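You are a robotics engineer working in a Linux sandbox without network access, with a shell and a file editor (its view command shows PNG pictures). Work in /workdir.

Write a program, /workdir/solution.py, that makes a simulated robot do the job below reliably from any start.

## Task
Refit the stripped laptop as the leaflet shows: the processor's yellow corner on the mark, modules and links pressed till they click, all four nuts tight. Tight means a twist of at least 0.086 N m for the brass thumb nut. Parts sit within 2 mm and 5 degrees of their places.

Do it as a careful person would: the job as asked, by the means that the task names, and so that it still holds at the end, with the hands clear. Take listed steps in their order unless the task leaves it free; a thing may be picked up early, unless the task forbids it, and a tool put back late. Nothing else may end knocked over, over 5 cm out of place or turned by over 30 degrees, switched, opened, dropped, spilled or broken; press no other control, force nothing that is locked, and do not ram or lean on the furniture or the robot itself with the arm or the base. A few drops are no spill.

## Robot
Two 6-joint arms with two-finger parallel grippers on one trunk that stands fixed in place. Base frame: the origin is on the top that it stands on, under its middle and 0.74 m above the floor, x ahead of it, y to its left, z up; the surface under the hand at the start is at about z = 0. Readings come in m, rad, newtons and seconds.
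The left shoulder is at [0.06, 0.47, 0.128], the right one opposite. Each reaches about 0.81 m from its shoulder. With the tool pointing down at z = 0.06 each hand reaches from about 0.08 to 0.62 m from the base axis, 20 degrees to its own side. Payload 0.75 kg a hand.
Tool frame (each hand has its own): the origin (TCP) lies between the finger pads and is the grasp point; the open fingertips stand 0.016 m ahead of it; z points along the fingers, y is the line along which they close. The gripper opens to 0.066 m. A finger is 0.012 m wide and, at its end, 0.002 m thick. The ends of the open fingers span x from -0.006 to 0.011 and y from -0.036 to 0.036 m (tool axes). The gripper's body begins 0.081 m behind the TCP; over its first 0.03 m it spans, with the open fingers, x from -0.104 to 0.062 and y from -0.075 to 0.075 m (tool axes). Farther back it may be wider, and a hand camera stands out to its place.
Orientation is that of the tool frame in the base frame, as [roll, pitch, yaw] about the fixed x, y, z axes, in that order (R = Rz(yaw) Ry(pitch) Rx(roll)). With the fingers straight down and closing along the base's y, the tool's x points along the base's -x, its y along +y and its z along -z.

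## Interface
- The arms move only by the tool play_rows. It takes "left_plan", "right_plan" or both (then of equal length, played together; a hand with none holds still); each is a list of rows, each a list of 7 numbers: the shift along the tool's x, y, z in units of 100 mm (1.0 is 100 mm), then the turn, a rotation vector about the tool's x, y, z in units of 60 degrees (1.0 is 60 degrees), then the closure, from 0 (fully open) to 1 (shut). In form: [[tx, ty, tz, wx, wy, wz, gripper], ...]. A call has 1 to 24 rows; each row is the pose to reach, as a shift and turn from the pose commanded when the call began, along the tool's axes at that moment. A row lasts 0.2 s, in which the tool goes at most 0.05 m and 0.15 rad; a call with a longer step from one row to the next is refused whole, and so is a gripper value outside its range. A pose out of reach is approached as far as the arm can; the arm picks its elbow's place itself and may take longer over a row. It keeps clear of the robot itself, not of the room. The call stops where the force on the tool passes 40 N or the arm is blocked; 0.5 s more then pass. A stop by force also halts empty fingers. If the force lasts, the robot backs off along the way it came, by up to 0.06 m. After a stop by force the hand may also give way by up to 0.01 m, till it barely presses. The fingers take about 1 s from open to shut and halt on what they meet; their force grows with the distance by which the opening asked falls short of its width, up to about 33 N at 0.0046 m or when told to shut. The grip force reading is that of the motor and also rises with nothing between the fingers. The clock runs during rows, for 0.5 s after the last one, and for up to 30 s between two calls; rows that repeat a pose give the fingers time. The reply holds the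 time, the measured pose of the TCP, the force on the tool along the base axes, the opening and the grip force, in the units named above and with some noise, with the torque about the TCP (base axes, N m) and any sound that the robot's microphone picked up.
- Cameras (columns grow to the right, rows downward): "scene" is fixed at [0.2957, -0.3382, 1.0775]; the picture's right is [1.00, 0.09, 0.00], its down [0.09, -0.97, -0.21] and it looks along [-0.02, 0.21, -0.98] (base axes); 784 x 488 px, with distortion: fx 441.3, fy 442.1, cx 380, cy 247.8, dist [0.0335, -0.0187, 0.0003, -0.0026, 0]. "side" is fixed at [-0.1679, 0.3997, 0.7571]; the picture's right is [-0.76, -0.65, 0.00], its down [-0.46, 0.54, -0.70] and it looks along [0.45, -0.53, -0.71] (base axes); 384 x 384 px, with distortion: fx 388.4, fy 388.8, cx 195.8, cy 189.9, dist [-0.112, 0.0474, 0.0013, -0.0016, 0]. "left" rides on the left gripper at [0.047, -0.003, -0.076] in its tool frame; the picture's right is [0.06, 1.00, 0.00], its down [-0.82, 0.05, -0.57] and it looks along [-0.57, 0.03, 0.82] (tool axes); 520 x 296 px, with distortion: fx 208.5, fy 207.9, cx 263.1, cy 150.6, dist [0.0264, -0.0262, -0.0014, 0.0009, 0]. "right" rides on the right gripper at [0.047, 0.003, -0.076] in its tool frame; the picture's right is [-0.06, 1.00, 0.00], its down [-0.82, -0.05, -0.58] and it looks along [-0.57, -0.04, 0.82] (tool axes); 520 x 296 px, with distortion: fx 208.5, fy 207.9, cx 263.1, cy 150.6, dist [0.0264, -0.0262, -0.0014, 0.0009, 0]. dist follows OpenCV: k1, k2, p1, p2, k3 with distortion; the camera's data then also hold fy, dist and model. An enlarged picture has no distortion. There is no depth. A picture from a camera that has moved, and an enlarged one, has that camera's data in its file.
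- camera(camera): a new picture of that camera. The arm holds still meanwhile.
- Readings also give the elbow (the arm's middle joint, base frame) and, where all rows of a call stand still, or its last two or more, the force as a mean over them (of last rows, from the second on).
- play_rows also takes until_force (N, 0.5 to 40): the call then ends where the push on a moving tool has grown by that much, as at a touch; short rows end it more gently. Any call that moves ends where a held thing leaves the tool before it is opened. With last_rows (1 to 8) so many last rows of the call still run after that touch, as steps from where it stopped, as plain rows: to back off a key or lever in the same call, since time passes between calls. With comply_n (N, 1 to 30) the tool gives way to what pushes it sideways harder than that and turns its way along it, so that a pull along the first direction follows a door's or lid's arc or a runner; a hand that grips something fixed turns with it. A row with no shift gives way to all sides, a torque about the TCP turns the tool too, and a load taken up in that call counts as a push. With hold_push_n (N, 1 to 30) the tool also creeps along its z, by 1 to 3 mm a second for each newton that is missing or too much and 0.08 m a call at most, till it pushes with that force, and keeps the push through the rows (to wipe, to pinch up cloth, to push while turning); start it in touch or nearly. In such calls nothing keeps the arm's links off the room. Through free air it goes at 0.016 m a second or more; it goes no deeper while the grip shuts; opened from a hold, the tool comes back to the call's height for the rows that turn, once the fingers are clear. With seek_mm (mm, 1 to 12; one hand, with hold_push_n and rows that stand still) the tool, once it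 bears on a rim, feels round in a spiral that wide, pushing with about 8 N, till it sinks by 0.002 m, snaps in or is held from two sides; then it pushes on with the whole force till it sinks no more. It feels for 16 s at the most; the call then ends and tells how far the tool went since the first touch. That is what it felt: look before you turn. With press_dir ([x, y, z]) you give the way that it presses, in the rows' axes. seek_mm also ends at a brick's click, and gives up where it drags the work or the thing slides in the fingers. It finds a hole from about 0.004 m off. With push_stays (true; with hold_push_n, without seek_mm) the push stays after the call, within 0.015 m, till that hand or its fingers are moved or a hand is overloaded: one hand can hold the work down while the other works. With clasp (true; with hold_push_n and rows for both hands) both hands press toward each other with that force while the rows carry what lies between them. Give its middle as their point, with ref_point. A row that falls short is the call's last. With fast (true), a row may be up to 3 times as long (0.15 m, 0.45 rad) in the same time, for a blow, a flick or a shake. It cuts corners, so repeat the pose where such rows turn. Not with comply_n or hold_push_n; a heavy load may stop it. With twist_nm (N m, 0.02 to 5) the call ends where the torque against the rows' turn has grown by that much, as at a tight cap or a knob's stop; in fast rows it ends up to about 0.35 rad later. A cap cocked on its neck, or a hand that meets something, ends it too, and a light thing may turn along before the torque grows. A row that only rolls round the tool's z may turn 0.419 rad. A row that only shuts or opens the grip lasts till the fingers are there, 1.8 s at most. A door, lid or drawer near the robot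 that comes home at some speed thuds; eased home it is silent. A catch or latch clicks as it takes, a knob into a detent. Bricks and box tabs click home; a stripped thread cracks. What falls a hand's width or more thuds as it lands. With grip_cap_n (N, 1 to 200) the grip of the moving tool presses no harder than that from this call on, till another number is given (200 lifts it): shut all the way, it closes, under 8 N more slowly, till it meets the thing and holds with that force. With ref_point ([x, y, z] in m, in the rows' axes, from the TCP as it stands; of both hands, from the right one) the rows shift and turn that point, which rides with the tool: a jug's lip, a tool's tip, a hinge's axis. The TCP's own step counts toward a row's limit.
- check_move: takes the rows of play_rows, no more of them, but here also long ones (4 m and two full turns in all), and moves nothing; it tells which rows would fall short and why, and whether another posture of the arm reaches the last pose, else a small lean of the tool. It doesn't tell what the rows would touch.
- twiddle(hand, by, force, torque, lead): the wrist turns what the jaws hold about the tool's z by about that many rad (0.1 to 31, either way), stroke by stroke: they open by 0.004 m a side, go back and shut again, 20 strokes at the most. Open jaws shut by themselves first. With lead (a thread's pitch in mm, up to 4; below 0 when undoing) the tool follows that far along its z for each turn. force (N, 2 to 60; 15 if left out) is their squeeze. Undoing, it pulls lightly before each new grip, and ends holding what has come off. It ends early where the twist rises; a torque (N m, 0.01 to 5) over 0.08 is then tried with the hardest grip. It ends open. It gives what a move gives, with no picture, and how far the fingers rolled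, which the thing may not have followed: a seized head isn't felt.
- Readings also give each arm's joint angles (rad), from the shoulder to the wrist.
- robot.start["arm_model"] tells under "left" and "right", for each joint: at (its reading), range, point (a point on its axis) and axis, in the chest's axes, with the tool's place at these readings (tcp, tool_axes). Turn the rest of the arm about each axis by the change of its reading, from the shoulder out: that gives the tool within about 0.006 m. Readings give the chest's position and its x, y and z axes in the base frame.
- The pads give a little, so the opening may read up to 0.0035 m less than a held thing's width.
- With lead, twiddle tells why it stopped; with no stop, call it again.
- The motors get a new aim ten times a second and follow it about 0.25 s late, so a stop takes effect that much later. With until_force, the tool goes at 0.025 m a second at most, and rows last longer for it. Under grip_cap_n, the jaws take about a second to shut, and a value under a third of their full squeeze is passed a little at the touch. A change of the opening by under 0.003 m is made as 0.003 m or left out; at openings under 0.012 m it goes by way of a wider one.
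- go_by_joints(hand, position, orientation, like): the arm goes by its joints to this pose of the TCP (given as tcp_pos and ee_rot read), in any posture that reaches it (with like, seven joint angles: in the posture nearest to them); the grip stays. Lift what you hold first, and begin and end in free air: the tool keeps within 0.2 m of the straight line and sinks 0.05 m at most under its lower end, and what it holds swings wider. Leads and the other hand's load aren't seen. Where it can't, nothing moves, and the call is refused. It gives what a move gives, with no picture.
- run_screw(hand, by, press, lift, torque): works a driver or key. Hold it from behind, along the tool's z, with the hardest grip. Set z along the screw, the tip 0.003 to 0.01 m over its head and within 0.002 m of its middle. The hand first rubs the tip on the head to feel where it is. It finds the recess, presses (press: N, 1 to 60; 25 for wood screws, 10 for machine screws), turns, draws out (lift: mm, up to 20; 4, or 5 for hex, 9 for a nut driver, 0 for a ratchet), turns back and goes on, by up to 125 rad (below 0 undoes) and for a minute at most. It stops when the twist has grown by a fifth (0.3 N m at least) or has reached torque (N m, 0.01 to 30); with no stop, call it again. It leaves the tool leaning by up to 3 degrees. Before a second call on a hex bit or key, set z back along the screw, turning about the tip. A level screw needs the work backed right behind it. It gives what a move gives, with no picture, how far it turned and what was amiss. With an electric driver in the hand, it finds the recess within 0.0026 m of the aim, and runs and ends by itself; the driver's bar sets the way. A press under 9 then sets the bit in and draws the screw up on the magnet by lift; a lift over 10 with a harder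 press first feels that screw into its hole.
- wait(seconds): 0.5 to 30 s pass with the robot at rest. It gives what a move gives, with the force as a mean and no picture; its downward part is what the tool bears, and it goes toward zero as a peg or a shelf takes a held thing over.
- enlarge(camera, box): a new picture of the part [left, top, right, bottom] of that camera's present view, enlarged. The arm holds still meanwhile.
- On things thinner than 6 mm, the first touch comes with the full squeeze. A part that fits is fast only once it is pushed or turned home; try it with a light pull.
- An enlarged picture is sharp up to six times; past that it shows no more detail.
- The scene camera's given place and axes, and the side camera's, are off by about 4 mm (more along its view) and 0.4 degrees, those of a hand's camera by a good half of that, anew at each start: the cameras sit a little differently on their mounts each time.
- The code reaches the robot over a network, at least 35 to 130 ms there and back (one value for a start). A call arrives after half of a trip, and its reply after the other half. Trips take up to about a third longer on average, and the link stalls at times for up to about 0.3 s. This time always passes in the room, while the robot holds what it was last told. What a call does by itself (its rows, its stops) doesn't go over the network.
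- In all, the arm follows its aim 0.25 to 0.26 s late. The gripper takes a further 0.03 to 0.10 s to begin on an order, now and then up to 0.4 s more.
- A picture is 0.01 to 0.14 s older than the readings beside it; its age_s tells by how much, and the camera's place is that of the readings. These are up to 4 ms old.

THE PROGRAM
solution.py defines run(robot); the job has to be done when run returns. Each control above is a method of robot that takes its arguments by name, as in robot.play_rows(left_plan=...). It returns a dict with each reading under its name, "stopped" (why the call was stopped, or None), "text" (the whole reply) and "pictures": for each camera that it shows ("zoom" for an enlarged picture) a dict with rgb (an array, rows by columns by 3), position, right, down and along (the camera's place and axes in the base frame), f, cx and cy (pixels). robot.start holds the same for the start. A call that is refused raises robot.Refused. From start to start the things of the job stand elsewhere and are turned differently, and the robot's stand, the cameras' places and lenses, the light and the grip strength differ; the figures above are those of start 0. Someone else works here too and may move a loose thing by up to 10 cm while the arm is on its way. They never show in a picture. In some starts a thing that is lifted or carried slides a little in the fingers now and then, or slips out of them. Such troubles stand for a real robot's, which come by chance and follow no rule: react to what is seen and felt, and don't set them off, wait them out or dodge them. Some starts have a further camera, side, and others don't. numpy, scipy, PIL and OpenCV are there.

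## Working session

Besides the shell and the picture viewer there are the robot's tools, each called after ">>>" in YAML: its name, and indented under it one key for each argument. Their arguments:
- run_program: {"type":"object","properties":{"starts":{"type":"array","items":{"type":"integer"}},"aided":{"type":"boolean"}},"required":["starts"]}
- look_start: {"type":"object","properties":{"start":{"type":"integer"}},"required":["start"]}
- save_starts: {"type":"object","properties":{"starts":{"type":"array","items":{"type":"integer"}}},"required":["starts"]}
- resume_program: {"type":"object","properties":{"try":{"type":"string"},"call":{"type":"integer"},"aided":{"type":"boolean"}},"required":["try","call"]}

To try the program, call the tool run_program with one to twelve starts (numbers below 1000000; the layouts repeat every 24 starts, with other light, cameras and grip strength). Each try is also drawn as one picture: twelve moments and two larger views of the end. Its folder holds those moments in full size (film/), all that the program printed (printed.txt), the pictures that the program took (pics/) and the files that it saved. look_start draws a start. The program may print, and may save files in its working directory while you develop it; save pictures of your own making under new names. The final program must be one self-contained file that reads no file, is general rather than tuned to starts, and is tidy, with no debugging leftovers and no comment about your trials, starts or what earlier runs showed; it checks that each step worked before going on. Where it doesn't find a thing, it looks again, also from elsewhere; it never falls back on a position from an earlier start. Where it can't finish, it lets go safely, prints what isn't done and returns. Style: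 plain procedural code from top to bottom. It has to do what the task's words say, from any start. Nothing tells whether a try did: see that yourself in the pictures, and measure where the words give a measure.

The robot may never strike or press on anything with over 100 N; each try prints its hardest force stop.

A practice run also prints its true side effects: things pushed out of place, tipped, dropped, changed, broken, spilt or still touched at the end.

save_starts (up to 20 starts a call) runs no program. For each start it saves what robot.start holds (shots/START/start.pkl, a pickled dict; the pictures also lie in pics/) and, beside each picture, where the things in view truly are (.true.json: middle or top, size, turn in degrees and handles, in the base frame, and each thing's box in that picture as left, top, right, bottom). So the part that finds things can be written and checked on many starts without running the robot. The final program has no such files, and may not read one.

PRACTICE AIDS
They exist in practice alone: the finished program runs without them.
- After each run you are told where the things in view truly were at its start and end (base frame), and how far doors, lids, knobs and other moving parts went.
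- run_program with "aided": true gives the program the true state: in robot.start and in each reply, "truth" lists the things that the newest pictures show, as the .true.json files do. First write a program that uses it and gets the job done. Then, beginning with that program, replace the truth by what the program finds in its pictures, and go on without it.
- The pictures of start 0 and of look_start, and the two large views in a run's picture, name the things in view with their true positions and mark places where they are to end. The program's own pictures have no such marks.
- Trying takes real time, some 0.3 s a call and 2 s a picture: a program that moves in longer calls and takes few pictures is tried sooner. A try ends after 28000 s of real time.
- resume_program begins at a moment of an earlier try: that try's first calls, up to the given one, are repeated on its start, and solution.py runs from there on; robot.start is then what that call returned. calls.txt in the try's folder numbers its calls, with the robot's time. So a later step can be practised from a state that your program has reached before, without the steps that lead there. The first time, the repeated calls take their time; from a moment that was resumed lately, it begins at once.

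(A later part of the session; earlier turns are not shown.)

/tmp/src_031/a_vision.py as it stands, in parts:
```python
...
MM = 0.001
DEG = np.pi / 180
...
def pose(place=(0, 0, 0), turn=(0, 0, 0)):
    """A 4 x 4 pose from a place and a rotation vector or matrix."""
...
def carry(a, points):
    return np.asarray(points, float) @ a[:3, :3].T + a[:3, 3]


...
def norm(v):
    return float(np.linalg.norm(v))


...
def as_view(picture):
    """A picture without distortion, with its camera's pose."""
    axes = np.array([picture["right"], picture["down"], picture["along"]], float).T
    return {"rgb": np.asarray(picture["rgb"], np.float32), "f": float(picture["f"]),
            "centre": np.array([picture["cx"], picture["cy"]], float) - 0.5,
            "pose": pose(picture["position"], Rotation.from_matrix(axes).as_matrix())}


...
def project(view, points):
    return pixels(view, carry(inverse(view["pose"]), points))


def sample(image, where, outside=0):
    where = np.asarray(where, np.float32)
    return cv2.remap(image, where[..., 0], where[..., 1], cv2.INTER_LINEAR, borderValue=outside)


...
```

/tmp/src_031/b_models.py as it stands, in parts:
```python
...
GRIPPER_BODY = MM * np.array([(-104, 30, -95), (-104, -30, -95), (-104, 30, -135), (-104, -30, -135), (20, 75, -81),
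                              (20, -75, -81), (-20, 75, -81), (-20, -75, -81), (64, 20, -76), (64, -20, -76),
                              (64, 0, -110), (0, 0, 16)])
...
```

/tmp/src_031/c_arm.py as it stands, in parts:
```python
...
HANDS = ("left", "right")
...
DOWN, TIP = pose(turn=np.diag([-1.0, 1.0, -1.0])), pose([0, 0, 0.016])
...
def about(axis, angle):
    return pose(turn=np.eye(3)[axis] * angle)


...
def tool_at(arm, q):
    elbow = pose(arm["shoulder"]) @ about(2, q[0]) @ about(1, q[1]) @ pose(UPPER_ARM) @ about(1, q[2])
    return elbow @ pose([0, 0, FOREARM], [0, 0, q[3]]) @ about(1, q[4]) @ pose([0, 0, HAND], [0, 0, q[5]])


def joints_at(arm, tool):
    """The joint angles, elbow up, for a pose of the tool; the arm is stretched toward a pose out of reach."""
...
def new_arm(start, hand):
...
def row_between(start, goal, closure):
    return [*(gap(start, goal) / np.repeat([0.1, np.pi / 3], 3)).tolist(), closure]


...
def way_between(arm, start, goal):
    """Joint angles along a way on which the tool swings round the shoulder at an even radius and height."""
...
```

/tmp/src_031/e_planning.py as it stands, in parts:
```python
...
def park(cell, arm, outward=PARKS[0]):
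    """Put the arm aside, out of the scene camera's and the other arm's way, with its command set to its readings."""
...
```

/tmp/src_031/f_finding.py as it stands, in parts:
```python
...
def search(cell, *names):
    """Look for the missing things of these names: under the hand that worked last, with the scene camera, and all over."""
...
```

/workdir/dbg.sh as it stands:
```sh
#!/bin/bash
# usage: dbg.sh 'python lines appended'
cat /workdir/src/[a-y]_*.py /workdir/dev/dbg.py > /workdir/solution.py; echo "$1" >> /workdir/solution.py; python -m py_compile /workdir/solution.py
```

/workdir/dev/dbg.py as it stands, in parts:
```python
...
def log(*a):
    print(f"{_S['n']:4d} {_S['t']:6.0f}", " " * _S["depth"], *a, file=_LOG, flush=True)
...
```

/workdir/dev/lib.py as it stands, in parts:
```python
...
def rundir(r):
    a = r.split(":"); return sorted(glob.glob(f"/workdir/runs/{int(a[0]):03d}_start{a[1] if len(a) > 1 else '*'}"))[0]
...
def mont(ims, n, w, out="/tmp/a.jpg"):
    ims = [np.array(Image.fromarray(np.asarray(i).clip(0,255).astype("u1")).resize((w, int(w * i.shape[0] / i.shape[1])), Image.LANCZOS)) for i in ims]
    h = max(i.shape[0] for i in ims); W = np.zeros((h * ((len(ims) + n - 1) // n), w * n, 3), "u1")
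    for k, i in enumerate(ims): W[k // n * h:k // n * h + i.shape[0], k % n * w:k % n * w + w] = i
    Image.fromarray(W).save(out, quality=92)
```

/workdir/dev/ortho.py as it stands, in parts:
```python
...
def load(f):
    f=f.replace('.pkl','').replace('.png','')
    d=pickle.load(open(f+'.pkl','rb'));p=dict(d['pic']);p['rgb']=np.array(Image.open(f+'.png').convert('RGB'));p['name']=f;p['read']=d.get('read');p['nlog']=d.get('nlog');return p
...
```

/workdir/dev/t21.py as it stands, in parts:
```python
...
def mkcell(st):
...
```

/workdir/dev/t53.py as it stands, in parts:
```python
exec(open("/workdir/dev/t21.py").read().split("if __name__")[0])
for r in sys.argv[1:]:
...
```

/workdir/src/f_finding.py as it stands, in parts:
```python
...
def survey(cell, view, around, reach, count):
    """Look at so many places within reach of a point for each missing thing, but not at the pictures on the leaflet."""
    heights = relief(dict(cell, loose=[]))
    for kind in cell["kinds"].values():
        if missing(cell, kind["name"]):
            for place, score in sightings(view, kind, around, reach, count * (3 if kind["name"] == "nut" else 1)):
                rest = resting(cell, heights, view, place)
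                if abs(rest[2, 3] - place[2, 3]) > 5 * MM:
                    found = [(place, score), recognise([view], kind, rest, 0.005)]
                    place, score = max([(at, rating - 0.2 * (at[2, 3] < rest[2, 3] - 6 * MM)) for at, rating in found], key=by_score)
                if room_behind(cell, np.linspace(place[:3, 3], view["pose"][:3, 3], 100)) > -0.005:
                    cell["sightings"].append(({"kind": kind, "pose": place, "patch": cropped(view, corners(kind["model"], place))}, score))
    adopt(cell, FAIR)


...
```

View /workdir/runs/031_start68/film.png

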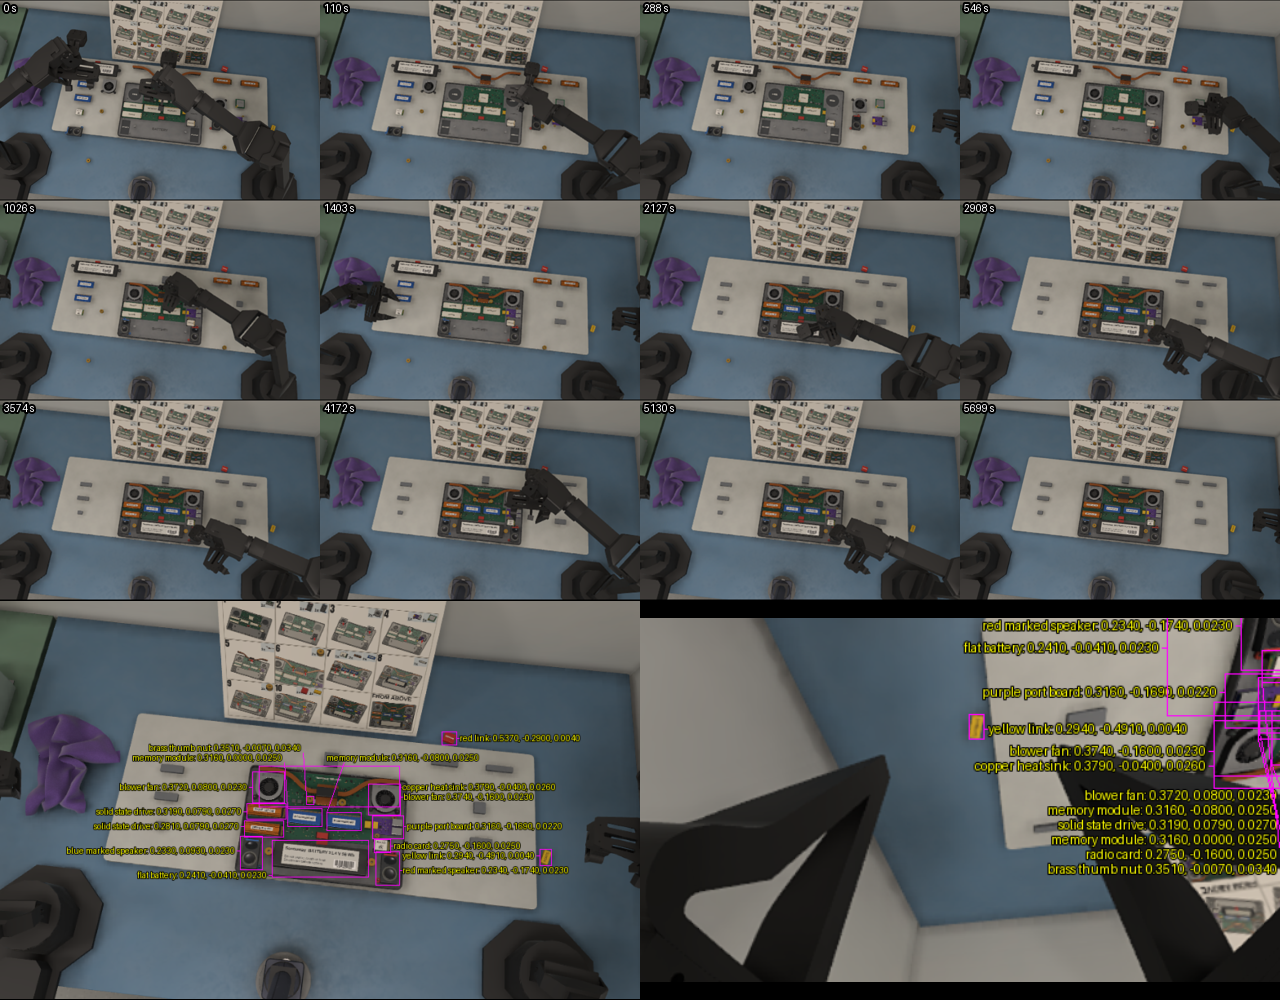

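```bash
cd /workdir && ls shots | head -30; ls shots/0 shots/0/pics; python - <<'EOF'
import json,glob
d=json.load(open(glob.glob("/workdir/shots/0/pics/*scene*.true.json")[0]))
for t in (d["things"] if isinstance(d,dict) else d): print({k:v for k,v in t.items() if k in("name","centre","size","yaw")})
EOF
cat dev/t21.py | head -40
```

```text
0
1
10
11
12
13
14
15
16
17
18
19
2
20
21
22
23
3
4
5
6
7
8
9
shots/0:
pics
start.pkl

shots/0/pics:
000_left.json
000_left.png
000_left.true.json
000_right.json
000_right.png
000_right.true.json
000_scene.json
000_scene.png
000_scene.true.json
000_side.json
000_side.png
000_side.true.json
{'name': 'blower fan', 'centre': [0.394, 0.091, 0.014], 'size': [0.064, 0.059, 0.012], 'yaw': -90.0}
{'name': 'blue marked speaker', 'centre': [0.165, 0.108, 0.01], 'size': [0.043, 0.067, 0.012], 'yaw': 143.0}
{'name': 'blower fan', 'centre': [0.394, -0.373, 0.014], 'size': [0.064, 0.059, 0.012], 'yaw': -90.0}
{'name': 'red marked speaker', 'centre': [0.266, -0.375, 0.014], 'size': [0.043, 0.067, 0.012], 'yaw': 93.0}
{'name': 'processor', 'centre': [0.381, -0.456, 0.017], 'size': [0.038, 0.038, 0.005], 'yaw': -90.0}
{'name': 'copper heat sink', 'centre': [0.464, -0.141, 0.017], 'size': [0.292, 0.069, 0.019], 'yaw': -90.0}
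{'name': 'purple port board', 'centre': [0.306, -0.455, 0.02], 'size': [0.058, 0.052, 0.01], 'yaw': -90.0}
{'name': 'flat battery', 'centre': [0.537, 0.234, 0.013], 'size': [0.215, 0.063, 0.013], 'yaw': -19.0}
{'name': 'memory module', 'centre': [0.393, 0.189, 0.018], 'size': [0.068, 0.03, 0.005], 'yaw': -90.0}
{'name': 'solid state drive', 'centre': [0.473, -0.381, 0.019], 'size': [0.078, 0.022, 0.008], 'yaw': -90.0}
{'name': 'memory module', 'centre': [0.331, 0.189, 0.018], 'size': [0.068, 0.03, 0.005], 'yaw': -90.0}
{'name': 'solid state drive', 'centre': [0.473, -0.496, 0.019], 'size': [0.078, 0.022, 0.008], 'yaw': -90.0}
{'name': 'radio card', 'centre': [0.269, 0.189, 0.018], 'size': [0.03, 0.022, 0.005], 'yaw': -90.0}
{'name': 'yellow link', 'centre': [0.192, -0.507, 0.012], 'size': [0.028, 0.014, 0.008], 'yaw': -85.0}
{'name': 'red link', 'centre': [0.315, -0.319, 0.012], 'size': [0.022, 0.025, 0.008], 'yaw': -92.0}
{'name': 'brass thumb nut', 'centre': [0.09, 0.049, 0.005], 'size': [0.015, 0.015, 0.009], 'yaw': 67.0}
exec(open("/workdir/dev/lib.py").read())
import json
K=all_kinds();NAME={'blue marked speaker':'blue speaker','red marked speaker':'red speaker','blower fan':'fan','purple port board':'port board','copper heat sink':'heat sink','solid state drive':'drive','flat battery':'battery','brass thumb nut':'nut'}
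can_reach=lambda *a:True
def mkcell(st):
    start=pickle.load(open(f'/workdir/shots/{st}/start.pkl','rb'));truth={}
    for f in glob.glob(f'/workdir/shots/{st}/pics/*.true.json'):
        for t in json.load(open(f))['things']: truth[tuple(t['centre'])]=t
    sh={0:-.1,10:-.1,16:-.1,6:-.05,7:-.05,8:-.05,23:-.05,21:.05}.get(st,0)
    cell=dict(laptop=pose([.305,-.041+sh,0],[0,0,-np.pi/2]),mat=shape(mat_prisms(),50),prisms=laptop_prisms(),bench=shape(laptop_prisms(),2),doubts=[],rests=[],loose=[],fitted=[],kinds=K,arms=[new_arm(start,h) for h in HANDS])
    for t in truth.values():
        n=NAME.get(t['name'],t['name']);m=K[n]['model'];T=pose(t['centre'],[0,0,t['yaw']*DEG])@pose(-(m['low']+m['high'])/2)
        if t['tilt']>45: n="toppled nut"; T=pose([*t['centre'][:2],0],[0,0,0.02]); cell['loose'].append(dict(kind=K[n],pose=T)); continue
        T[2,3]=max(T[2,3],t['foot_top_z'][1]-m['high'][2]) 
        cell['loose'].append(dict(kind=K[n],pose=T))
    return cell
if __name__=='__main__':
  for st in map(int,sys.argv[1:]):
    cell=mkcell(st);t0=time.time();out=[]
    for n,k in ORDER:
        u,v,z=K[n]['seats'][k];seat=cell['laptop']@pose(np.array([u,v,z])*MM)
        th=(loose_ones(cell,n,seat)+[None])[0]
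        if th:
            s=n.split()[0][:4]+n.split()[-1][0]+':'
            for leg in range(3):
                w=plan(cell,th,seat)
                if not w: s+='NONE';break
                s+=f"{w['arm']['hand'][0].upper()}{np.degrees(w['lean']):.0f}({w['cost']:.1f})"
                if w['final']: break
                th.update(pose=w['goal']); th.update(w.get('after',{}))
            if len(s)>18 or 'NONE' in s or w['cost']>2: out.append(s)
            forget(cell,th)
        if n=='nut': seat[2,3]=0.0298
        settle(cell,dict(kind=K[n]),seat,True,None)
    print(st,f'{time.time()-t0:.0f}s',*out,flush=True)
```

```bash
cd /workdir && cat > dev/t76.py <<'EOF'
exec(open("/workdir/dev/t21.py").read().split("if __name__")[0])
ims=[]
for st in range(24):
    cell=mkcell(st); start=pickle.load(open(f'/workdir/shots/{st}/start.pkl','rb')); v=as_view(start["pictures"]["scene"])
    u,s=np.meshgrid(np.arange(-400,400,1.0),np.arange(360,-60,-1.0))
    z=np.where(s>0,s*0.869,0); vv=218+np.where(s>0,s*0.495,s)
    P=carry(cell["laptop"],np.stack([u,vv,z],-1)*MM); im=sample(v["rgb"],project(v,P)).astype("u1")
    for x in (-300,-250,-200,200,250,300): cv2.line(im,(x+400,330),(x+400,420),(255,0,0),1)
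    cv2.putText(im,str(st),(5,40),0,1.2,(255,255,0),2); ims.append(im)
mont(ims,4,480)
EOF
python dev/t76.py
```

```text
(no output)
```

View /tmp/a.jpg

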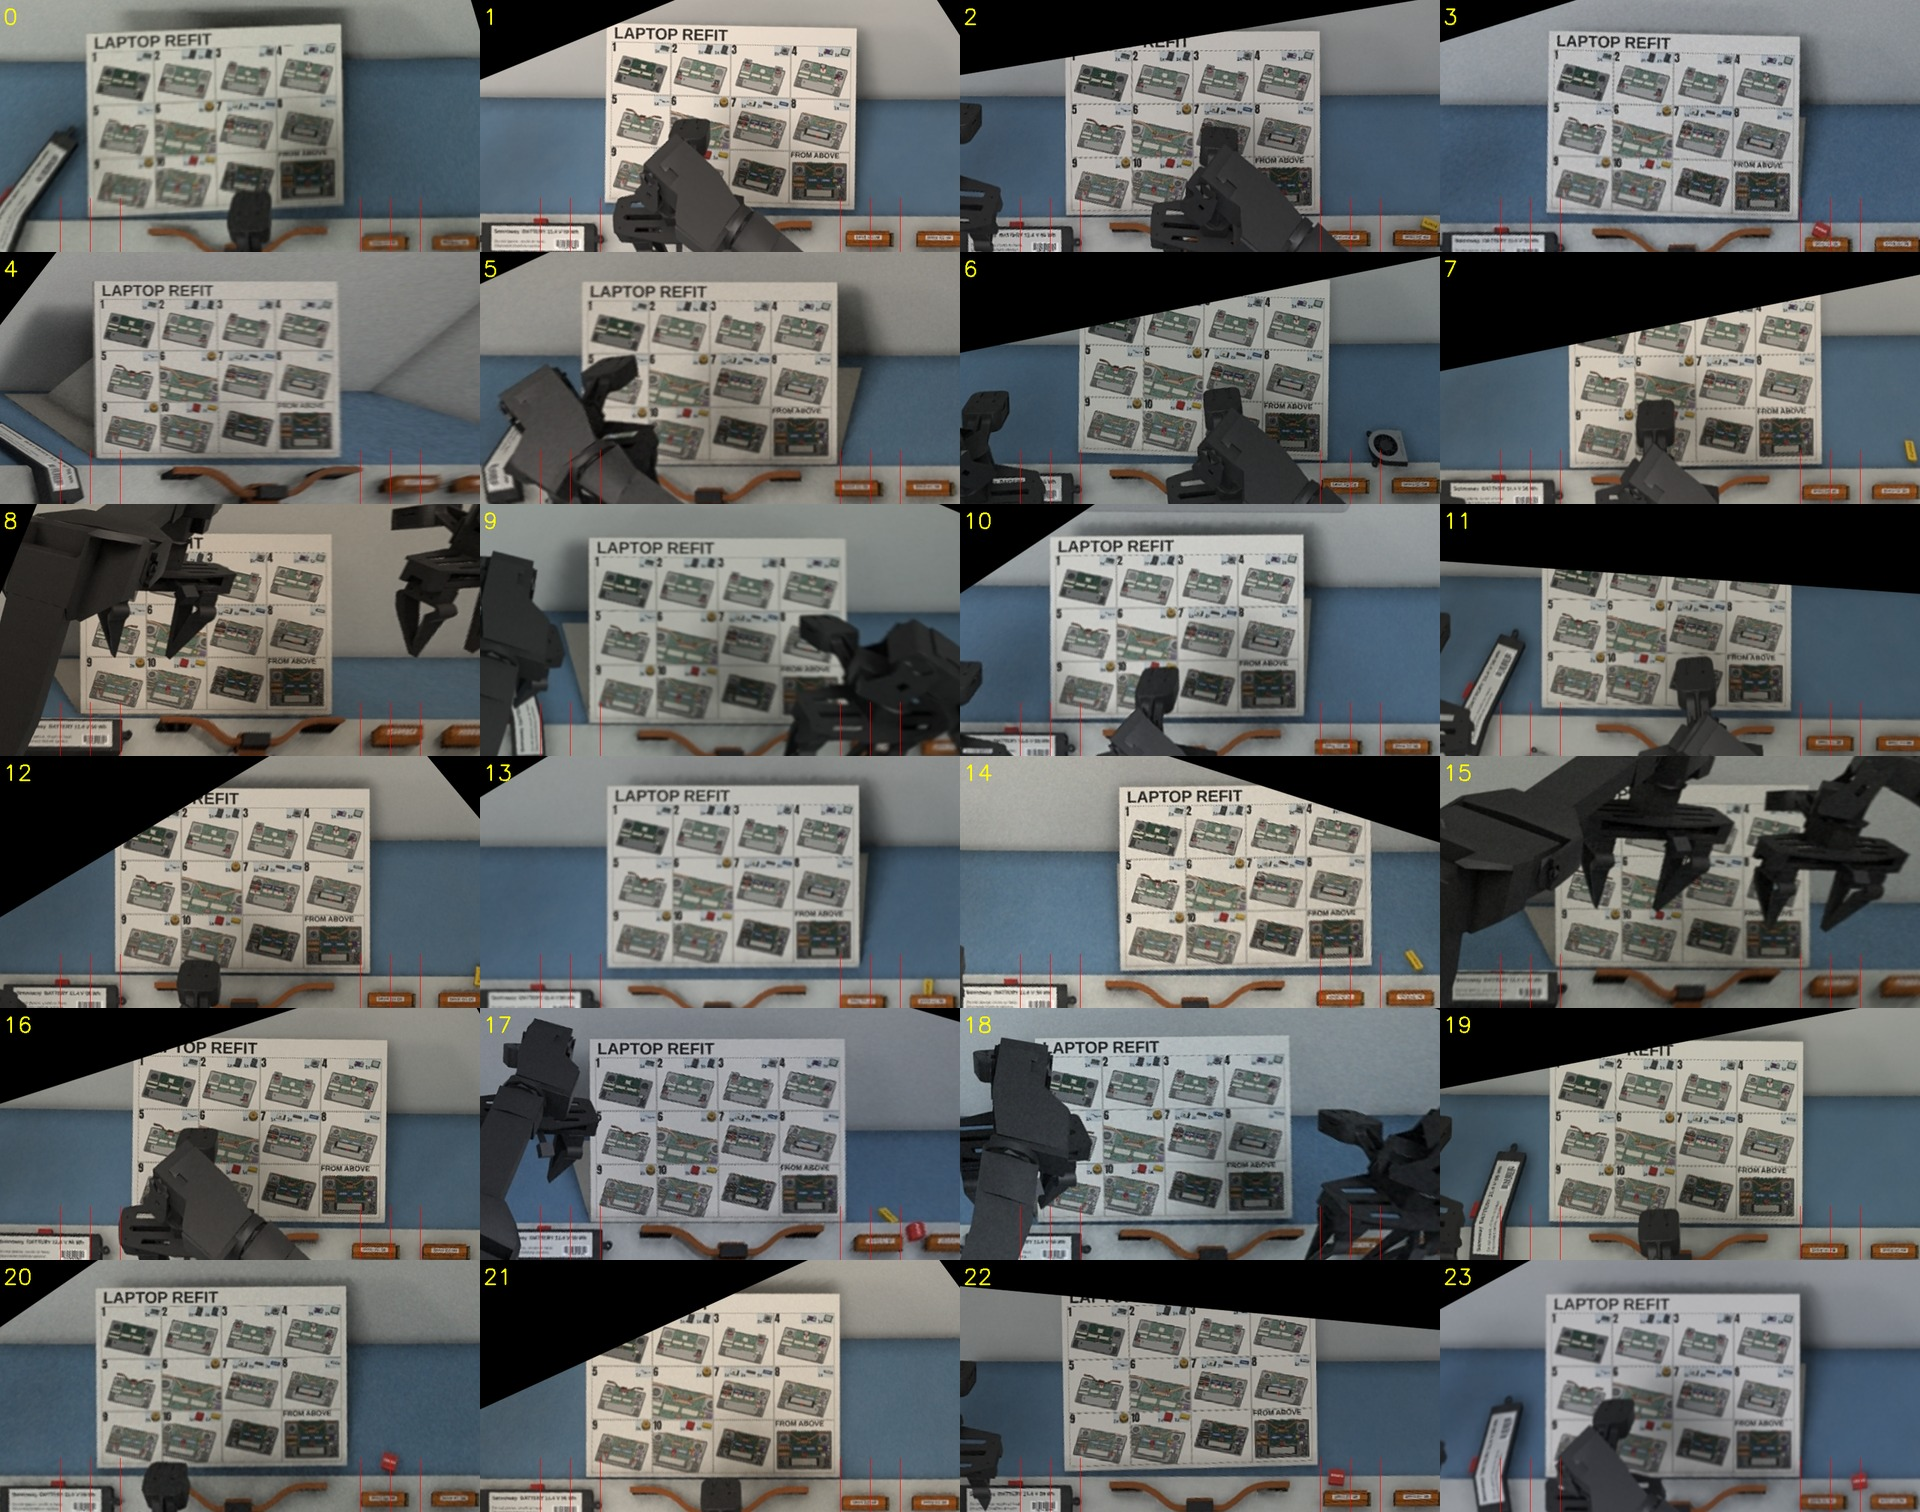

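```bash
cd /workdir && cat > /tmp/x1.py <<'EOF'
import re
def _run(robot):
    cell = {"robot": robot, "arms": [new_arm(robot.start, hand) for hand in HANDS], "heard": []}
    _S["cell"] = cell
    for arm in cell["arms"]: park(cell, arm)
    arm = cell["arms"][0]; out = []
    for az in (-60,):
      for z in (0.02,):
        for yaw in range(-150, 151, 30):
            for lean in (-35, -20, 0, 20, 35):
                def tool(r, dz=0):
                    a = az * DEG
                    return pose([*(arm["shoulder"][:2] + r * np.array([np.cos(a), np.sin(a)])), z + dz], [0, 0, a + yaw * DEG]) @ DOWN @ about(1, lean * DEG)
                way = [tool_at(arm, arm["q"])]
                q = way_between(arm, arm["q"], joints_at(arm, tool(0.26, 0.05)))
                way += [tool_at(arm, q[k]) for k in np.linspace(0, len(q) - 1, 5).astype(int)[1:]]
                radii = np.r_[0.25, 0.22, np.arange(0.2, 0.055, -0.008)][:20]
                way += [tool(r) for r in radii]
                rows = [row_between(tool_at(arm, arm["q"] + arm["lead"]), each, 0.0) for each in way[1:]]
                ans = robot.r.check_move(left_plan=rows)
                short = "".join(str(why) for key, why in ans.items() if "fall short" in key)
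                log("CM", az, yaw, lean, short[:300])
                out.append((az, z, yaw, lean, radii, short, [tool(r) for r in radii], [joints_at(arm, tool(r)) for r in radii]))
    pickle.dump((arm["shoulder"], out), open("cm.pkl", "wb"))
EOF
./dbg.sh "$(cat /tmp/x1.py)"; for f in runs/0{27,29,31}_*/log.txt; do awk -v f=$f '/=====/{part=$4" "$5} /spot -> False/{if(!s[part]++)print f, part, $1}' $f; done | head -40
```

```text
runs/027_start26/log.txt blue speaker 71
runs/027_start32/log.txt radio card 778
runs/027_start33/log.txt nut 1 607
runs/027_start34/log.txt fan 0 193
runs/027_start35/log.txt nut 3 1642
runs/027_start45/log.txt nut 1 739
runs/027_start46/log.txt nut 0 440
runs/029_start44/log.txt red link 1921
runs/029_start48/log.txt radio card 1289
runs/029_start49/log.txt nut 3 1501
runs/029_start50/log.txt blue speaker 64
runs/029_start58/log.txt fan 0 228
runs/031_start52/log.txt blue speaker 164
runs/031_start53/log.txt nut 2 1362
runs/031_start54/log.txt nut 1 725
runs/031_start54/log.txt red link 2107
runs/031_start62/log.txt fan 0 253
runs/031_start63/log.txt red speaker 200
runs/031_start68/log.txt red link 2221
```

>>> run_program:
  starts: [4]
  aided: true

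```text
start 4: the program ran to its end; ended at 16 s after 59 calls; force stops 0; side effects: none; picture: runs/032_start4/film.png
truly, at the start (base frame, m): blower fan middle [0.394, 0.191, 0.014], turned -90.0 degrees; blue marked speaker middle [0.154, 0.281, 0.01], turned 98.0 degrees; blower fan middle [0.394, -0.273, 0.014], turned -90.0 degrees; red marked speaker middle [0.02, -0.187, 0.006], turned 84.0 degrees; processor middle [0.381, -0.356, 0.017], turned -90.0 degrees; copper heat sink middle [0.464, -0.041, 0.017], turned -90.0 degrees; purple port board middle [0.306, -0.355, 0.02], turned -90.0 degrees; flat battery middle [0.535, 0.286, 0.013], turned -173.0 degrees; memory module middle [0.393, 0.289, 0.018], turned -90.0 degrees; solid state drive middle [0.473, -0.281, 0.019], turned -90.0 degrees; memory module middle [0.331, 0.289, 0.018], turned -90.0 degrees; solid state drive middle [0.473, -0.396, 0.019], turned -90.0 degrees; radio card middle [0.269, 0.289, 0.018], turned -90.0 degrees; yellow link middle [0.314, -0.45, 0.012], turned 170.0 degrees; red link middle [0.418, -0.447, 0.012], turned -155.0 degrees; brass thumb nut middle [0.202, 0.175, 0.013], turned -113.0 degrees
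truly, at the end (base frame, m): blower fan middle [0.394, 0.191, 0.014], turned -90.0 degrees; blue marked speaker middle [0.154, 0.281, 0.01], turned 98.0 degrees; blower fan middle [0.394, -0.273, 0.014], turned -90.0 degrees; red marked speaker middle [0.02, -0.187, 0.006], turned 84.0 degrees; processor middle [0.381, -0.356, 0.017], turned -90.0 degrees; copper heat sink middle [0.464, -0.041, 0.017], turned -90.0 degrees; purple port board middle [0.306, -0.355, 0.02], turned -90.0 degrees; flat battery middle [0.535, 0.286, 0.013], turned -173.0 degrees; memory module middle [0.393, 0.289, 0.018], turned -90.0 degrees; solid state drive middle [0.473, -0.281, 0.019], turned -90.0 degrees; memory module middle [0.331, 0.289, 0.018], turned -90.0 degrees; solid state drive middle [0.473, -0.396, 0.019], turned -90.0 degrees; radio card middle [0.269, 0.289, 0.018], turned -90.0 degrees; yellow link middle [0.314, -0.45, 0.012], turned 170.0 degrees; red link middle [0.418, -0.447, 0.012], turned -155.0 degrees; brass thumb nut middle [0.202, 0.175, 0.013], turned -113.0 degrees
```

```bash
cd /workdir && grep CM runs/032_start4/log.txt | cut -c1-260 | head -60
```

```text
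   4      7  CM -60 -150 -35 row 4, 5, 6, 7, 8, 9, 10, 11, 12, 13, 14, 15, 16, 17, 18, 19, 20, 21, 22, 23, 24 (row 4: joint 6 at its end (1 is at the shoulder); short by 0.008 m and 0.436 rad; no clear posture reaches the last pose from here)
   4      7  CM -60 -150 -20 row 4, 5, 6, 7, 8, 9, 10, 11, 12, 13, 14, 15, 16, 17, 18, 19, 20, 21, 22, 23, 24 (row 4: joint 6 at its end (1 is at the shoulder); short by 0.009 m and 0.489 rad; no clear posture reaches the last pose from here)
   4      7  CM -60 -150 0 row 4, 5, 6, 7, 8, 9, 10, 11, 12, 13, 14, 15, 16, 17, 18, 19, 20, 21, 22, 23, 24 (row 4: joint 6 at its end (1 is at the shoulder); short by 0.011 m and 0.576 rad; no clear posture reaches the last pose from here)
   4      7  CM -60 -150 20 row 4, 5, 6, 7, 8, 9, 10, 11, 12, 13, 14, 15, 16, 17, 18, 19, 20, 21, 22, 23, 24 (row 4: joint 6 at its end (1 is at the shoulder); short by 0.012 m and 0.663 rad; no clear posture reaches the last pose from here)
   4      7  CM -60 -150 35 row 4, 5, 6, 7, 8, 9, 10, 11, 12, 13, 14, 15, 16, 17, 18, 19, 20, 21, 22, 23, 24 (row 4: joint 6 at its end (1 is at the shoulder); short by 0.013 m and 0.733 rad; no clear posture reaches the last pose from here)
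   4      7  CM -60 -120 -35 row 4, 5, 6, 7, 8, 9, 10, 11, 12, 13, 14, 15, 16, 17, 18, 19, 20, 21, 22, 23, 24 (row 4: joint 6 at its end (1 is at the shoulder); short by 0.014 m and 0.785 rad; no clear posture reaches the last pose from here)
   4      7  CM -60 -120 -20 row 4, 5, 6, 7, 8, 9, 10, 11, 12, 13, 14, 15, 16, 17, 18, 19, 20, 21, 22, 23, 24 (row 4: joint 6 at its end (1 is at the shoulder); short by 0.015 m and 0.908 rad; no clear posture reaches the last pose from here)
   4      7  CM -60 -120 0 row 4, 5, 6, 7, 8, 9, 10, 11, 12, 13, 14, 15, 16, 17, 18, 19, 20, 21, 22, 23, 24 (row 4: joint 6 at its end (1 is at the shoulder); short by 0.019 m and 1.065 rad; no clear posture reaches the last pose from here)
   4      7  CM -60 -120 20 row 4, 5, 6, 7, 8, 9, 10, 11, 12, 13, 14, 15, 16, 17, 18, 19, 20, 21, 22, 23, 24 (row 4: joint 6 at its end (1 is at the shoulder); short by 0.022 m and 1.257 rad; no clear posture reaches the last pose from here)
   4      7  CM -60 -120 35 row 4, 5, 6, 7, 8, 9, 10, 11, 12, 13, 14, 15, 16, 17, 18, 19, 20, 21, 22, 23, 24 (row 4: joint 6 at its end (1 is at the shoulder); short by 0.025 m and 1.344 rad; no clear posture reaches the last pose from here)
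   4      7  CM -60 -90 -35 row 10, 11, 12, 13, 14, 15, 16, 17, 18, 19, 20, 21, 22, 23, 24 (row 10: the arm would meet the robot's body; short by 0.005 m and 0.0 rad; no clear posture reaches the last pose from here)
   4      7  CM -60 -90 -20 row 10, 11, 12, 13, 14, 15, 16, 17, 18, 19, 20, 21, 22, 23, 24 (row 10: the arm would meet the robot's body; short by 0.005 m and 0.0 rad; no clear posture reaches the last pose from here)
   4      7  CM -60 -90 0 row 11, 12, 13, 14, 15, 16, 17, 18, 19, 20, 21, 22, 23, 24 (row 11: the arm would meet the robot's body; short by 0.005 m and 0.0 rad; no clear posture reaches the last pose from here)
   4      7  CM -60 -90 20 row 6, 7, 8, 9, 10, 11, 12, 13, 14, 15, 16, 17, 18, 19, 20, 21, 22, 23, 24 (row 6: the arm would meet the robot's body; short by 0.004 m and 0.0 rad; no clear posture reaches the last pose from here)
   4      7  CM -60 -90 35 row 4, 5, 6, 7, 8, 9, 10, 11, 12, 13, 14, 15, 16, 17, 18, 19, 20, 21, 22, 23, 24 (row 4: the arm would meet the robot's body; short by 0.034 m and 0.297 rad; no clear posture reaches the last pose from here)
   4      7  CM -60 -60 -35 row 7, 8, 9, 10, 11, 12, 13, 14, 15, 16, 17, 18, 19, 20, 21, 22, 23, 24 (row 7: the arm would meet the robot's body; short by 0.009 m and 0.0 rad; no clear posture reaches the last pose from here)
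   4      7  CM -60 -60 -20 row 9, 10, 11, 12, 13, 14, 15, 16, 17, 18, 19, 20, 21, 22, 23, 24 (row 9: the arm would meet the robot's body; short by 0.008 m and 0.0 rad; no clear posture reaches the last pose from here)
   4      7  CM -60 -60 0 row 11, 12, 13, 14, 15, 16, 17, 18, 19, 20, 21, 22, 23, 24 (row 11: the arm would meet the robot's body; short by 0.006 m and 0.0 rad; no clear posture reaches the last pose from here)
   4      7  CM -60 -60 20 row 13, 14, 15, 16, 17, 18, 19, 20, 21, 22, 23, 24 (row 13: the arm would meet the robot's body; short by 0.007 m and 0.0 rad; no clear posture reaches the last pose from here)
   4      7  CM -60 -60 35 row 5, 6, 7, 8, 9, 10, 11, 12, 13, 14, 15, 16, 17, 18, 19, 20, 21, 22, 23, 24 (row 5: the arm would meet the robot's body; short by 0.049 m and 0.017 rad; no clear posture reaches the last pose from here)
   4      7  CM -60 -30 -35 row 8, 9, 10, 11, 12, 13, 14, 15, 16, 17, 18, 19, 20, 21, 22, 23, 24 (row 8: the arm would meet the robot's body; short by 0.009 m and 0.0 rad; no clear posture reaches the last pose from here)
   4      7  CM -60 -30 -20 row 9, 10, 11, 12, 13, 14, 15, 16, 17, 18, 19, 20, 21, 22, 23, 24 (row 9: the arm would meet the robot's body; short by 0.009 m and 0.0 rad; no clear posture reaches the last pose from here)
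   4      7  CM -60 -30 0 row 14, 15, 16, 17, 18, 19, 20, 21, 22, 23, 24 (row 14: the arm would meet the robot's body; short by 0.006 m and 0.0 rad; no clear posture reaches the last pose from here)
   4      7  CM -60 -30 20 row 16, 17, 18, 19, 20, 21, 22, 23, 24 (row 16: the arm would meet the robot's body; short by 0.006 m and 0.0 rad; no clear posture reaches the last pose from here)
   4      7  CM -60 -30 35 row 17, 18, 19, 20, 21, 22, 23, 24 (row 17: the arm would meet the robot's body; short by 0.005 m and 0.0 rad; no clear posture reaches the last pose from here)
   4      7  CM -60 0 -35 row 7, 8, 9, 10, 11, 12, 13, 14, 15, 16, 17, 18, 19, 20, 21, 22, 23, 24 (row 7: the arm would meet the robot's body; short by 0.011 m and 0.0 rad; no clear posture reaches the last pose from here)
   4      7  CM -60 0 -20 row 8, 9, 10, 11, 12, 13, 14, 15, 16, 17, 18, 19, 20, 21, 22, 23, 24 (row 8: the arm would meet the robot's body; short by 0.007 m and 0.0 rad; no clear posture reaches the last pose from here)
   4      7  CM -60 0 0 row 16, 17, 18, 19, 20, 21, 22, 23, 24 (row 16: the arm would meet the robot's body; short by 0.009 m and 0.0 rad; no clear posture reaches the last pose from here)
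   4      7  CM -60 0 20 row 18, 19, 20, 21, 22, 23, 24 (row 18: the arm would meet the robot's body; short by 0.008 m and 0.0 rad; no clear posture reaches the last pose from here)
   4      7  CM -60 0 35 row 18, 19, 20, 21, 22, 23, 24 (row 18: the arm would meet the robot's body; short by 0.006 m and 0.0 rad; no clear posture reaches the last pose from here)
   4      7  CM -60 30 -35 row 4, 5, 6, 7, 8, 9, 10, 11, 12, 13, 14, 15, 16, 17, 18, 19, 20, 21, 22, 23, 24 (row 4: the arm would meet the robot's body; short by 0.023 m and 0.087 rad; no clear posture reaches the last pose from here)
   4      7  CM -60 30 -20 row 10, 11, 12, 13, 14, 15, 16, 17, 18, 19, 20, 21, 22, 23, 24 (row 10: the arm would meet the robot's body; short by 0.003 m and 0.0 rad; no clear posture reaches the last pose from here)
   4      7  CM -60 30 0 row 12, 13, 14, 15, 16, 17, 18, 19, 20, 21, 22, 23, 24 (row 12: the arm would meet the robot's body; short by 0.004 m and 0.0 rad; no clear posture reaches the last pose from here)
   4      7  CM -60 30 20 row 15, 16, 17, 18, 19, 20, 21, 22, 23, 24 (row 15: the arm would meet the robot's body; short by 0.009 m and 0.0 rad; no clear posture reaches the last pose from here)
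   4      7  CM -60 30 35 row 15, 16, 17, 18, 19, 20, 21, 22, 23, 24 (row 15: the arm would meet the robot's body; short by 0.003 m and 0.0 rad; no clear posture reaches the last pose from here)
   4      7  CM -60 60 -35 row 4, 5, 6, 7, 8, 9, 10, 11, 12, 13, 14, 15, 16, 17, 18, 19, 20, 21, 22, 23, 24 (row 4: the arm would meet the robot's body; short by 0.045 m and 0.157 rad; no clear posture reaches the last pose from here)
   4      7  CM -60 60 -20 row 6, 7, 8, 9, 10, 11, 12, 13, 14, 15, 16, 17, 18, 19, 20, 21, 22, 23, 24 (row 6: the arm would meet the robot's body; short by 0.006 m and 0.0 rad; no clear posture reaches the last pose from here)
   4      7  CM -60 60 0 row 11, 12, 13, 14, 15, 16, 17, 18, 19, 20, 21, 22, 23, 24 (row 11: the arm would meet the robot's body; short by 0.009 m and 0.0 rad; no clear posture reaches the last pose from here)
   4      7  CM -60 60 20 row 12, 13, 14, 15, 16, 17, 18, 19, 20, 21, 22, 23, 24 (row 12: the arm would meet the robot's body; short by 0.009 m and 0.0 rad; no clear posture reaches the last pose from here)
   4      7  CM -60 60 35 row 13, 14, 15, 16, 17, 18, 19, 20, 21, 22, 23, 24 (row 13: the arm would meet the robot's body; short by 0.009 m and 0.0 rad; no clear posture reaches the last pose from here)
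   4      7  CM -60 90 -35 row 4, 5, 6, 7, 8, 9, 10, 11, 12, 13, 14, 15, 16, 17, 18, 19, 20, 21, 22, 23, 24 (row 4: the arm would meet the robot's body; short by 0.031 m and 0.105 rad; no clear posture reaches the last pose from here)
   4      7  CM -60 90 -20 row 7, 8, 9, 10, 11, 12, 13, 14, 15, 16, 17, 18, 19, 20, 21, 22, 23, 24 (row 7: the arm would meet the robot's body; short by 0.023 m and 0.0 rad; no clear posture reaches the last pose from here)
   4      7  CM -60 90 0 row 11, 12, 13, 14, 15, 16, 17, 18, 19, 20, 21, 22, 23, 24 (row 11: the arm would meet the robot's body; short by 0.005 m and 0.0 rad; no clear posture reaches the last pose from here)
   4      7  CM -60 90 20 row 10, 11, 12, 13, 14, 15, 16, 17, 18, 19, 20, 21, 22, 23, 24 (row 10: the arm would meet the robot's body; short by 0.007 m and 0.0 rad; no clear posture reaches the last pose from here)
   4      7  CM -60 90 35 row 10, 11, 12, 13, 14, 15, 16, 17, 18, 19, 20, 21, 22, 23, 24 (row 10: the arm would meet the robot's body; short by 0.005 m and 0.0 rad; no clear posture reaches the last pose from here)
   4      7  CM -60 120 -35 row 5, 6, 7, 8, 9, 10, 11, 12, 13, 14, 15, 16, 17, 18, 19, 20, 21, 22, 23, 24 (row 5: the arm would meet the robot's body; short by 0.048 m and 0.0 rad; no clear posture reaches the last pose from here)
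   4      7  CM -60 120 -20 row 13, 14, 15, 16, 17, 18, 19, 20, 21, 22, 23, 24 (row 13: the arm would meet the robot's body; short by 0.007 m and 0.0 rad; no clear posture reaches the last pose from here)
   4      7  CM -60 120 0 row 11, 12, 13, 14, 15, 16, 17, 18, 19, 20, 21, 22, 23, 24 (row 11: the arm would meet the robot's body; short by 0.005 m and 0.0 rad; no clear posture reaches the last pose from here)
   4      7  CM -60 120 20 row 9, 10, 11, 12, 13, 14, 15, 16, 17, 18, 19, 20, 21, 22, 23, 24 (row 9: the arm would meet the robot's body; short by 0.009 m and 0.0 rad; no clear posture reaches the last pose from here)
   4      7  CM -60 120 35 row 7, 8, 9, 10, 11, 12, 13, 14, 15, 16, 17, 18, 19, 20, 21, 22, 23, 24 (row 7: the arm would meet the robot's body; short by 0.01 m and 0.0 rad; no clear posture reaches the last pose from here)
   4      7  CM -60 150 -35 row 17, 18, 19, 20, 21, 22, 23, 24 (row 17: the arm would meet the robot's body; short by 0.003 m and 0.0 rad; no clear posture reaches the last pose from here)
   4      7  CM -60 150 -20 row 16, 17, 18, 19, 20, 21, 22, 23, 24 (row 16: the arm would meet the robot's body; short by 0.004 m and 0.0 rad; no clear posture reaches the last pose from here)
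   4      7  CM -60 150 0 row 14, 15, 16, 17, 18, 19, 20, 21, 22, 23, 24 (row 14: the arm would meet the robot's body; short by 0.005 m and 0.0 rad; no clear posture reaches the last pose from here)
   4      7  CM -60 150 20 row 6, 7, 8, 9, 10, 11, 12, 13, 14, 15, 16, 17, 18, 19, 20, 21, 22, 23, 24 (row 6: the arm would meet the robot's body; short by 0.013 m and 0.0 rad; no clear posture reaches the last pose from here)
   4      7  CM -60 150 35 row 6, 7, 8, 9, 10, 11, 12, 13, 14, 15, 16, 17, 18, 19, 20, 21, 22, 23, 24 (row 6: the arm would meet the robot's body; short by 0.029 m and 0.0 rad; no clear posture reaches the last pose from here)
```

```bash
cd /workdir && cat > dev/t77.py <<'EOF'
exec(open("/workdir/dev/lib.py").read())
import re
sh,out=pickle.load(open(rundir("32")+"/cm.pkl","rb"))
for az,z,yaw,lean,radii,short,tools,qs in out:
    m=re.search(r"\(row (\d+): the arm would meet the robot's body; short by (\S+) m and (\S+) rad",short)
    if not m or int(m[1])<5: continue
    k=int(m[1])-5; r=radii[k]+float(m[2]); T=tools[k].copy(); T[:2,3]=sh[:2]+(T[:2,3]-sh[:2])*r/radii[k]
    B=carry(T,GRIPPER_BODY); d=np.linalg.norm(B[:,:2]-sh[:2],axis=1); j=d.argmin()
    q=joints_at(dict(shoulder=sh),T)
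    print(yaw,lean,f"r {r*1000:.0f} min {d[j]*1000:.0f} z {B[j,2]*1000:.0f} pt {GRIPPER_BODY[j]*1000} q {np.round(q,2).tolist()}")
EOF
python dev/t77.py
```

```text
-90 -35 r 181 min 110 z 98 pt [-20. -75. -81.] q [-0.48, -0.05, 2.59, -0.59, 1.05, 2.55]
-90 -20 r 181 min 106 z 103 pt [-20. -75. -81.] q [-0.69, -0.21, 2.63, -0.42, 0.89, 2.23]
-90 0 r 173 min 100 z 101 pt [ 20. -75. -81.] q [-1.05, -0.33, 2.68, 0.0, 0.79, 1.57]
-90 20 r 224 min 149 z 103 pt [ 20. -75. -81.] q [-1.34, -0.08, 2.5, 0.44, 0.88, 0.97]
-60 -35 r 209 min 114 z 75 pt [ 20. -75. -81.] q [-0.47, -0.15, 2.7, -0.87, 0.84, 2.31]
-60 -20 r 192 min 104 z 89 pt [ 20. -75. -81.] q [-0.69, -0.29, 2.71, -0.53, 0.74, 1.8]
-60 0 r 174 min 101 z 101 pt [ 20. -75. -81.] q [-1.05, -0.32, 2.68, 0.0, 0.79, 1.05]
-60 20 r 159 min 108 z 103 pt [ 20. -75. -81.] q [-1.34, -0.18, 2.6, 0.28, 1.0, 0.56]
-60 35 r 299 min 257 z 98 pt [ 20. -75. -81.] q [-1.32, 0.33, 2.01, 0.43, 1.29, 0.55]
-30 -35 r 201 min 112 z 46 pt [ 64. -20. -76.] q [-0.53, -0.38, 2.91, -1.13, 0.58, 2.0]
-30 -20 r 193 min 111 z 70 pt [ 64. -20. -76.] q [-0.8, -0.42, 2.81, -0.47, 0.55, 1.16]
-30 0 r 150 min 86 z 96 pt [ 64. -20. -76.] q [-1.05, -0.42, 2.75, 0.0, 0.81, 0.52]
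-30 20 r 134 min 94 z 113 pt [ 64. -20. -76.] q [-1.22, -0.2, 2.62, 0.14, 1.05, 0.26]
-30 35 r 125 min 108 z 119 pt [ 64. -20. -76.] q [-1.3, -0.01, 2.53, 0.17, 1.21, 0.17]
0 -35 r 211 min 95 z 73 pt [  64.    0. -110.] q [-1.05, -0.48, 2.97, 0.0, 0.04, -0.0]
0 -20 r 199 min 101 z 101 pt [  64.    0. -110.] q [-1.05, -0.45, 2.83, 0.0, 0.42, -0.0]
0 0 r 137 min 73 z 130 pt [  64.    0. -110.] q [-1.05, -0.48, 2.79, 0.0, 0.83, -0.0]
0 20 r 120 min 88 z 113 pt [ 64.  20. -76.] q [-1.05, -0.22, 2.65, 0.0, 1.07, -0.0]
0 35 r 118 min 109 z 7 pt [ 0.  0. 16.] q [-1.05, -0.0, 2.53, -0.0, 1.23, -0.0]
30 -20 r 179 min 98 z 70 pt [ 64.  20. -76.] q [-1.32, -0.48, 2.84, 0.47, 0.58, -1.17]
30 0 r 164 min 100 z 96 pt [ 64.  20. -76.] q [-1.05, -0.36, 2.71, 0.0, 0.8, -0.52]
30 20 r 145 min 105 z 113 pt [ 64.  20. -76.] q [-0.88, -0.16, 2.59, -0.14, 1.05, -0.27]
30 35 r 139 min 122 z 119 pt [ 64.  20. -76.] q [-0.81, 0.03, 2.48, -0.17, 1.23, -0.18]
60 -20 r 226 min 138 z 89 pt [ 20.  75. -81.] q [-1.35, -0.18, 2.61, 0.54, 0.71, -1.76]
60 0 r 177 min 104 z 101 pt [ 20.  75. -81.] q [-1.05, -0.31, 2.67, 0.0, 0.79, -1.05]
60 20 r 169 min 118 z 103 pt [ 20.  75. -81.] q [-0.76, -0.15, 2.57, -0.29, 0.99, -0.57]
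60 35 r 161 min 128 z 98 pt [ 20.  75. -81.] q [-0.62, 0.02, 2.5, -0.37, 1.17, -0.38]
90 -20 r 223 min 148 z 103 pt [-20.  75. -81.] q [-1.34, -0.08, 2.5, 0.44, 0.88, -2.18]
90 0 r 173 min 100 z 101 pt [ 20.  75. -81.] q [-1.05, -0.33, 2.68, 0.0, 0.79, -1.57]
90 20 r 183 min 108 z 103 pt [ 20.  75. -81.] q [-0.69, -0.2, 2.63, -0.43, 0.89, -0.91]
90 35 r 181 min 110 z 98 pt [ 20.  75. -81.] q [-0.48, -0.05, 2.59, -0.59, 1.05, -0.59]
120 -35 r 298 min 256 z 98 pt [-20.  75. -81.] q [-1.32, 0.33, 2.01, 0.43, 1.29, -2.59]
120 -20 r 159 min 108 z 103 pt [-20.  75. -81.] q [-1.34, -0.18, 2.6, 0.28, 1.0, -2.58]
120 0 r 173 min 100 z 101 pt [-20.  75. -81.] q [-1.05, -0.33, 2.68, 0.0, 0.79, -2.09]
120 20 r 193 min 105 z 89 pt [-20.  75. -81.] q [-0.69, -0.29, 2.71, -0.53, 0.74, -1.34]
120 35 r 210 min 115 z 75 pt [-20.  75. -81.] q [-0.47, -0.14, 2.7, -0.87, 0.84, -0.83]
150 -35 r 123 min 82 z 157 pt [-104.   30.  -95.] q [-1.3, -0.01, 2.54, 0.16, 1.21, -2.98]
150 -20 r 132 min 61 z 145 pt [-104.   30.  -95.] q [-1.22, -0.21, 2.63, 0.13, 1.05, -2.88]
150 0 r 149 min 51 z 115 pt [-104.   30.  -95.] q [-1.05, -0.42, 2.75, 0.0, 0.81, -2.62]
150 20 r 233 min 104 z 111 pt [-104.   30. -135.] q [-0.85, -0.26, 2.68, -0.49, 0.5, -2.02]
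150 35 r 249 min 108 z 71 pt [-104.   30. -135.] q [-0.68, -0.21, 2.77, -1.25, 0.49, -1.15]
```

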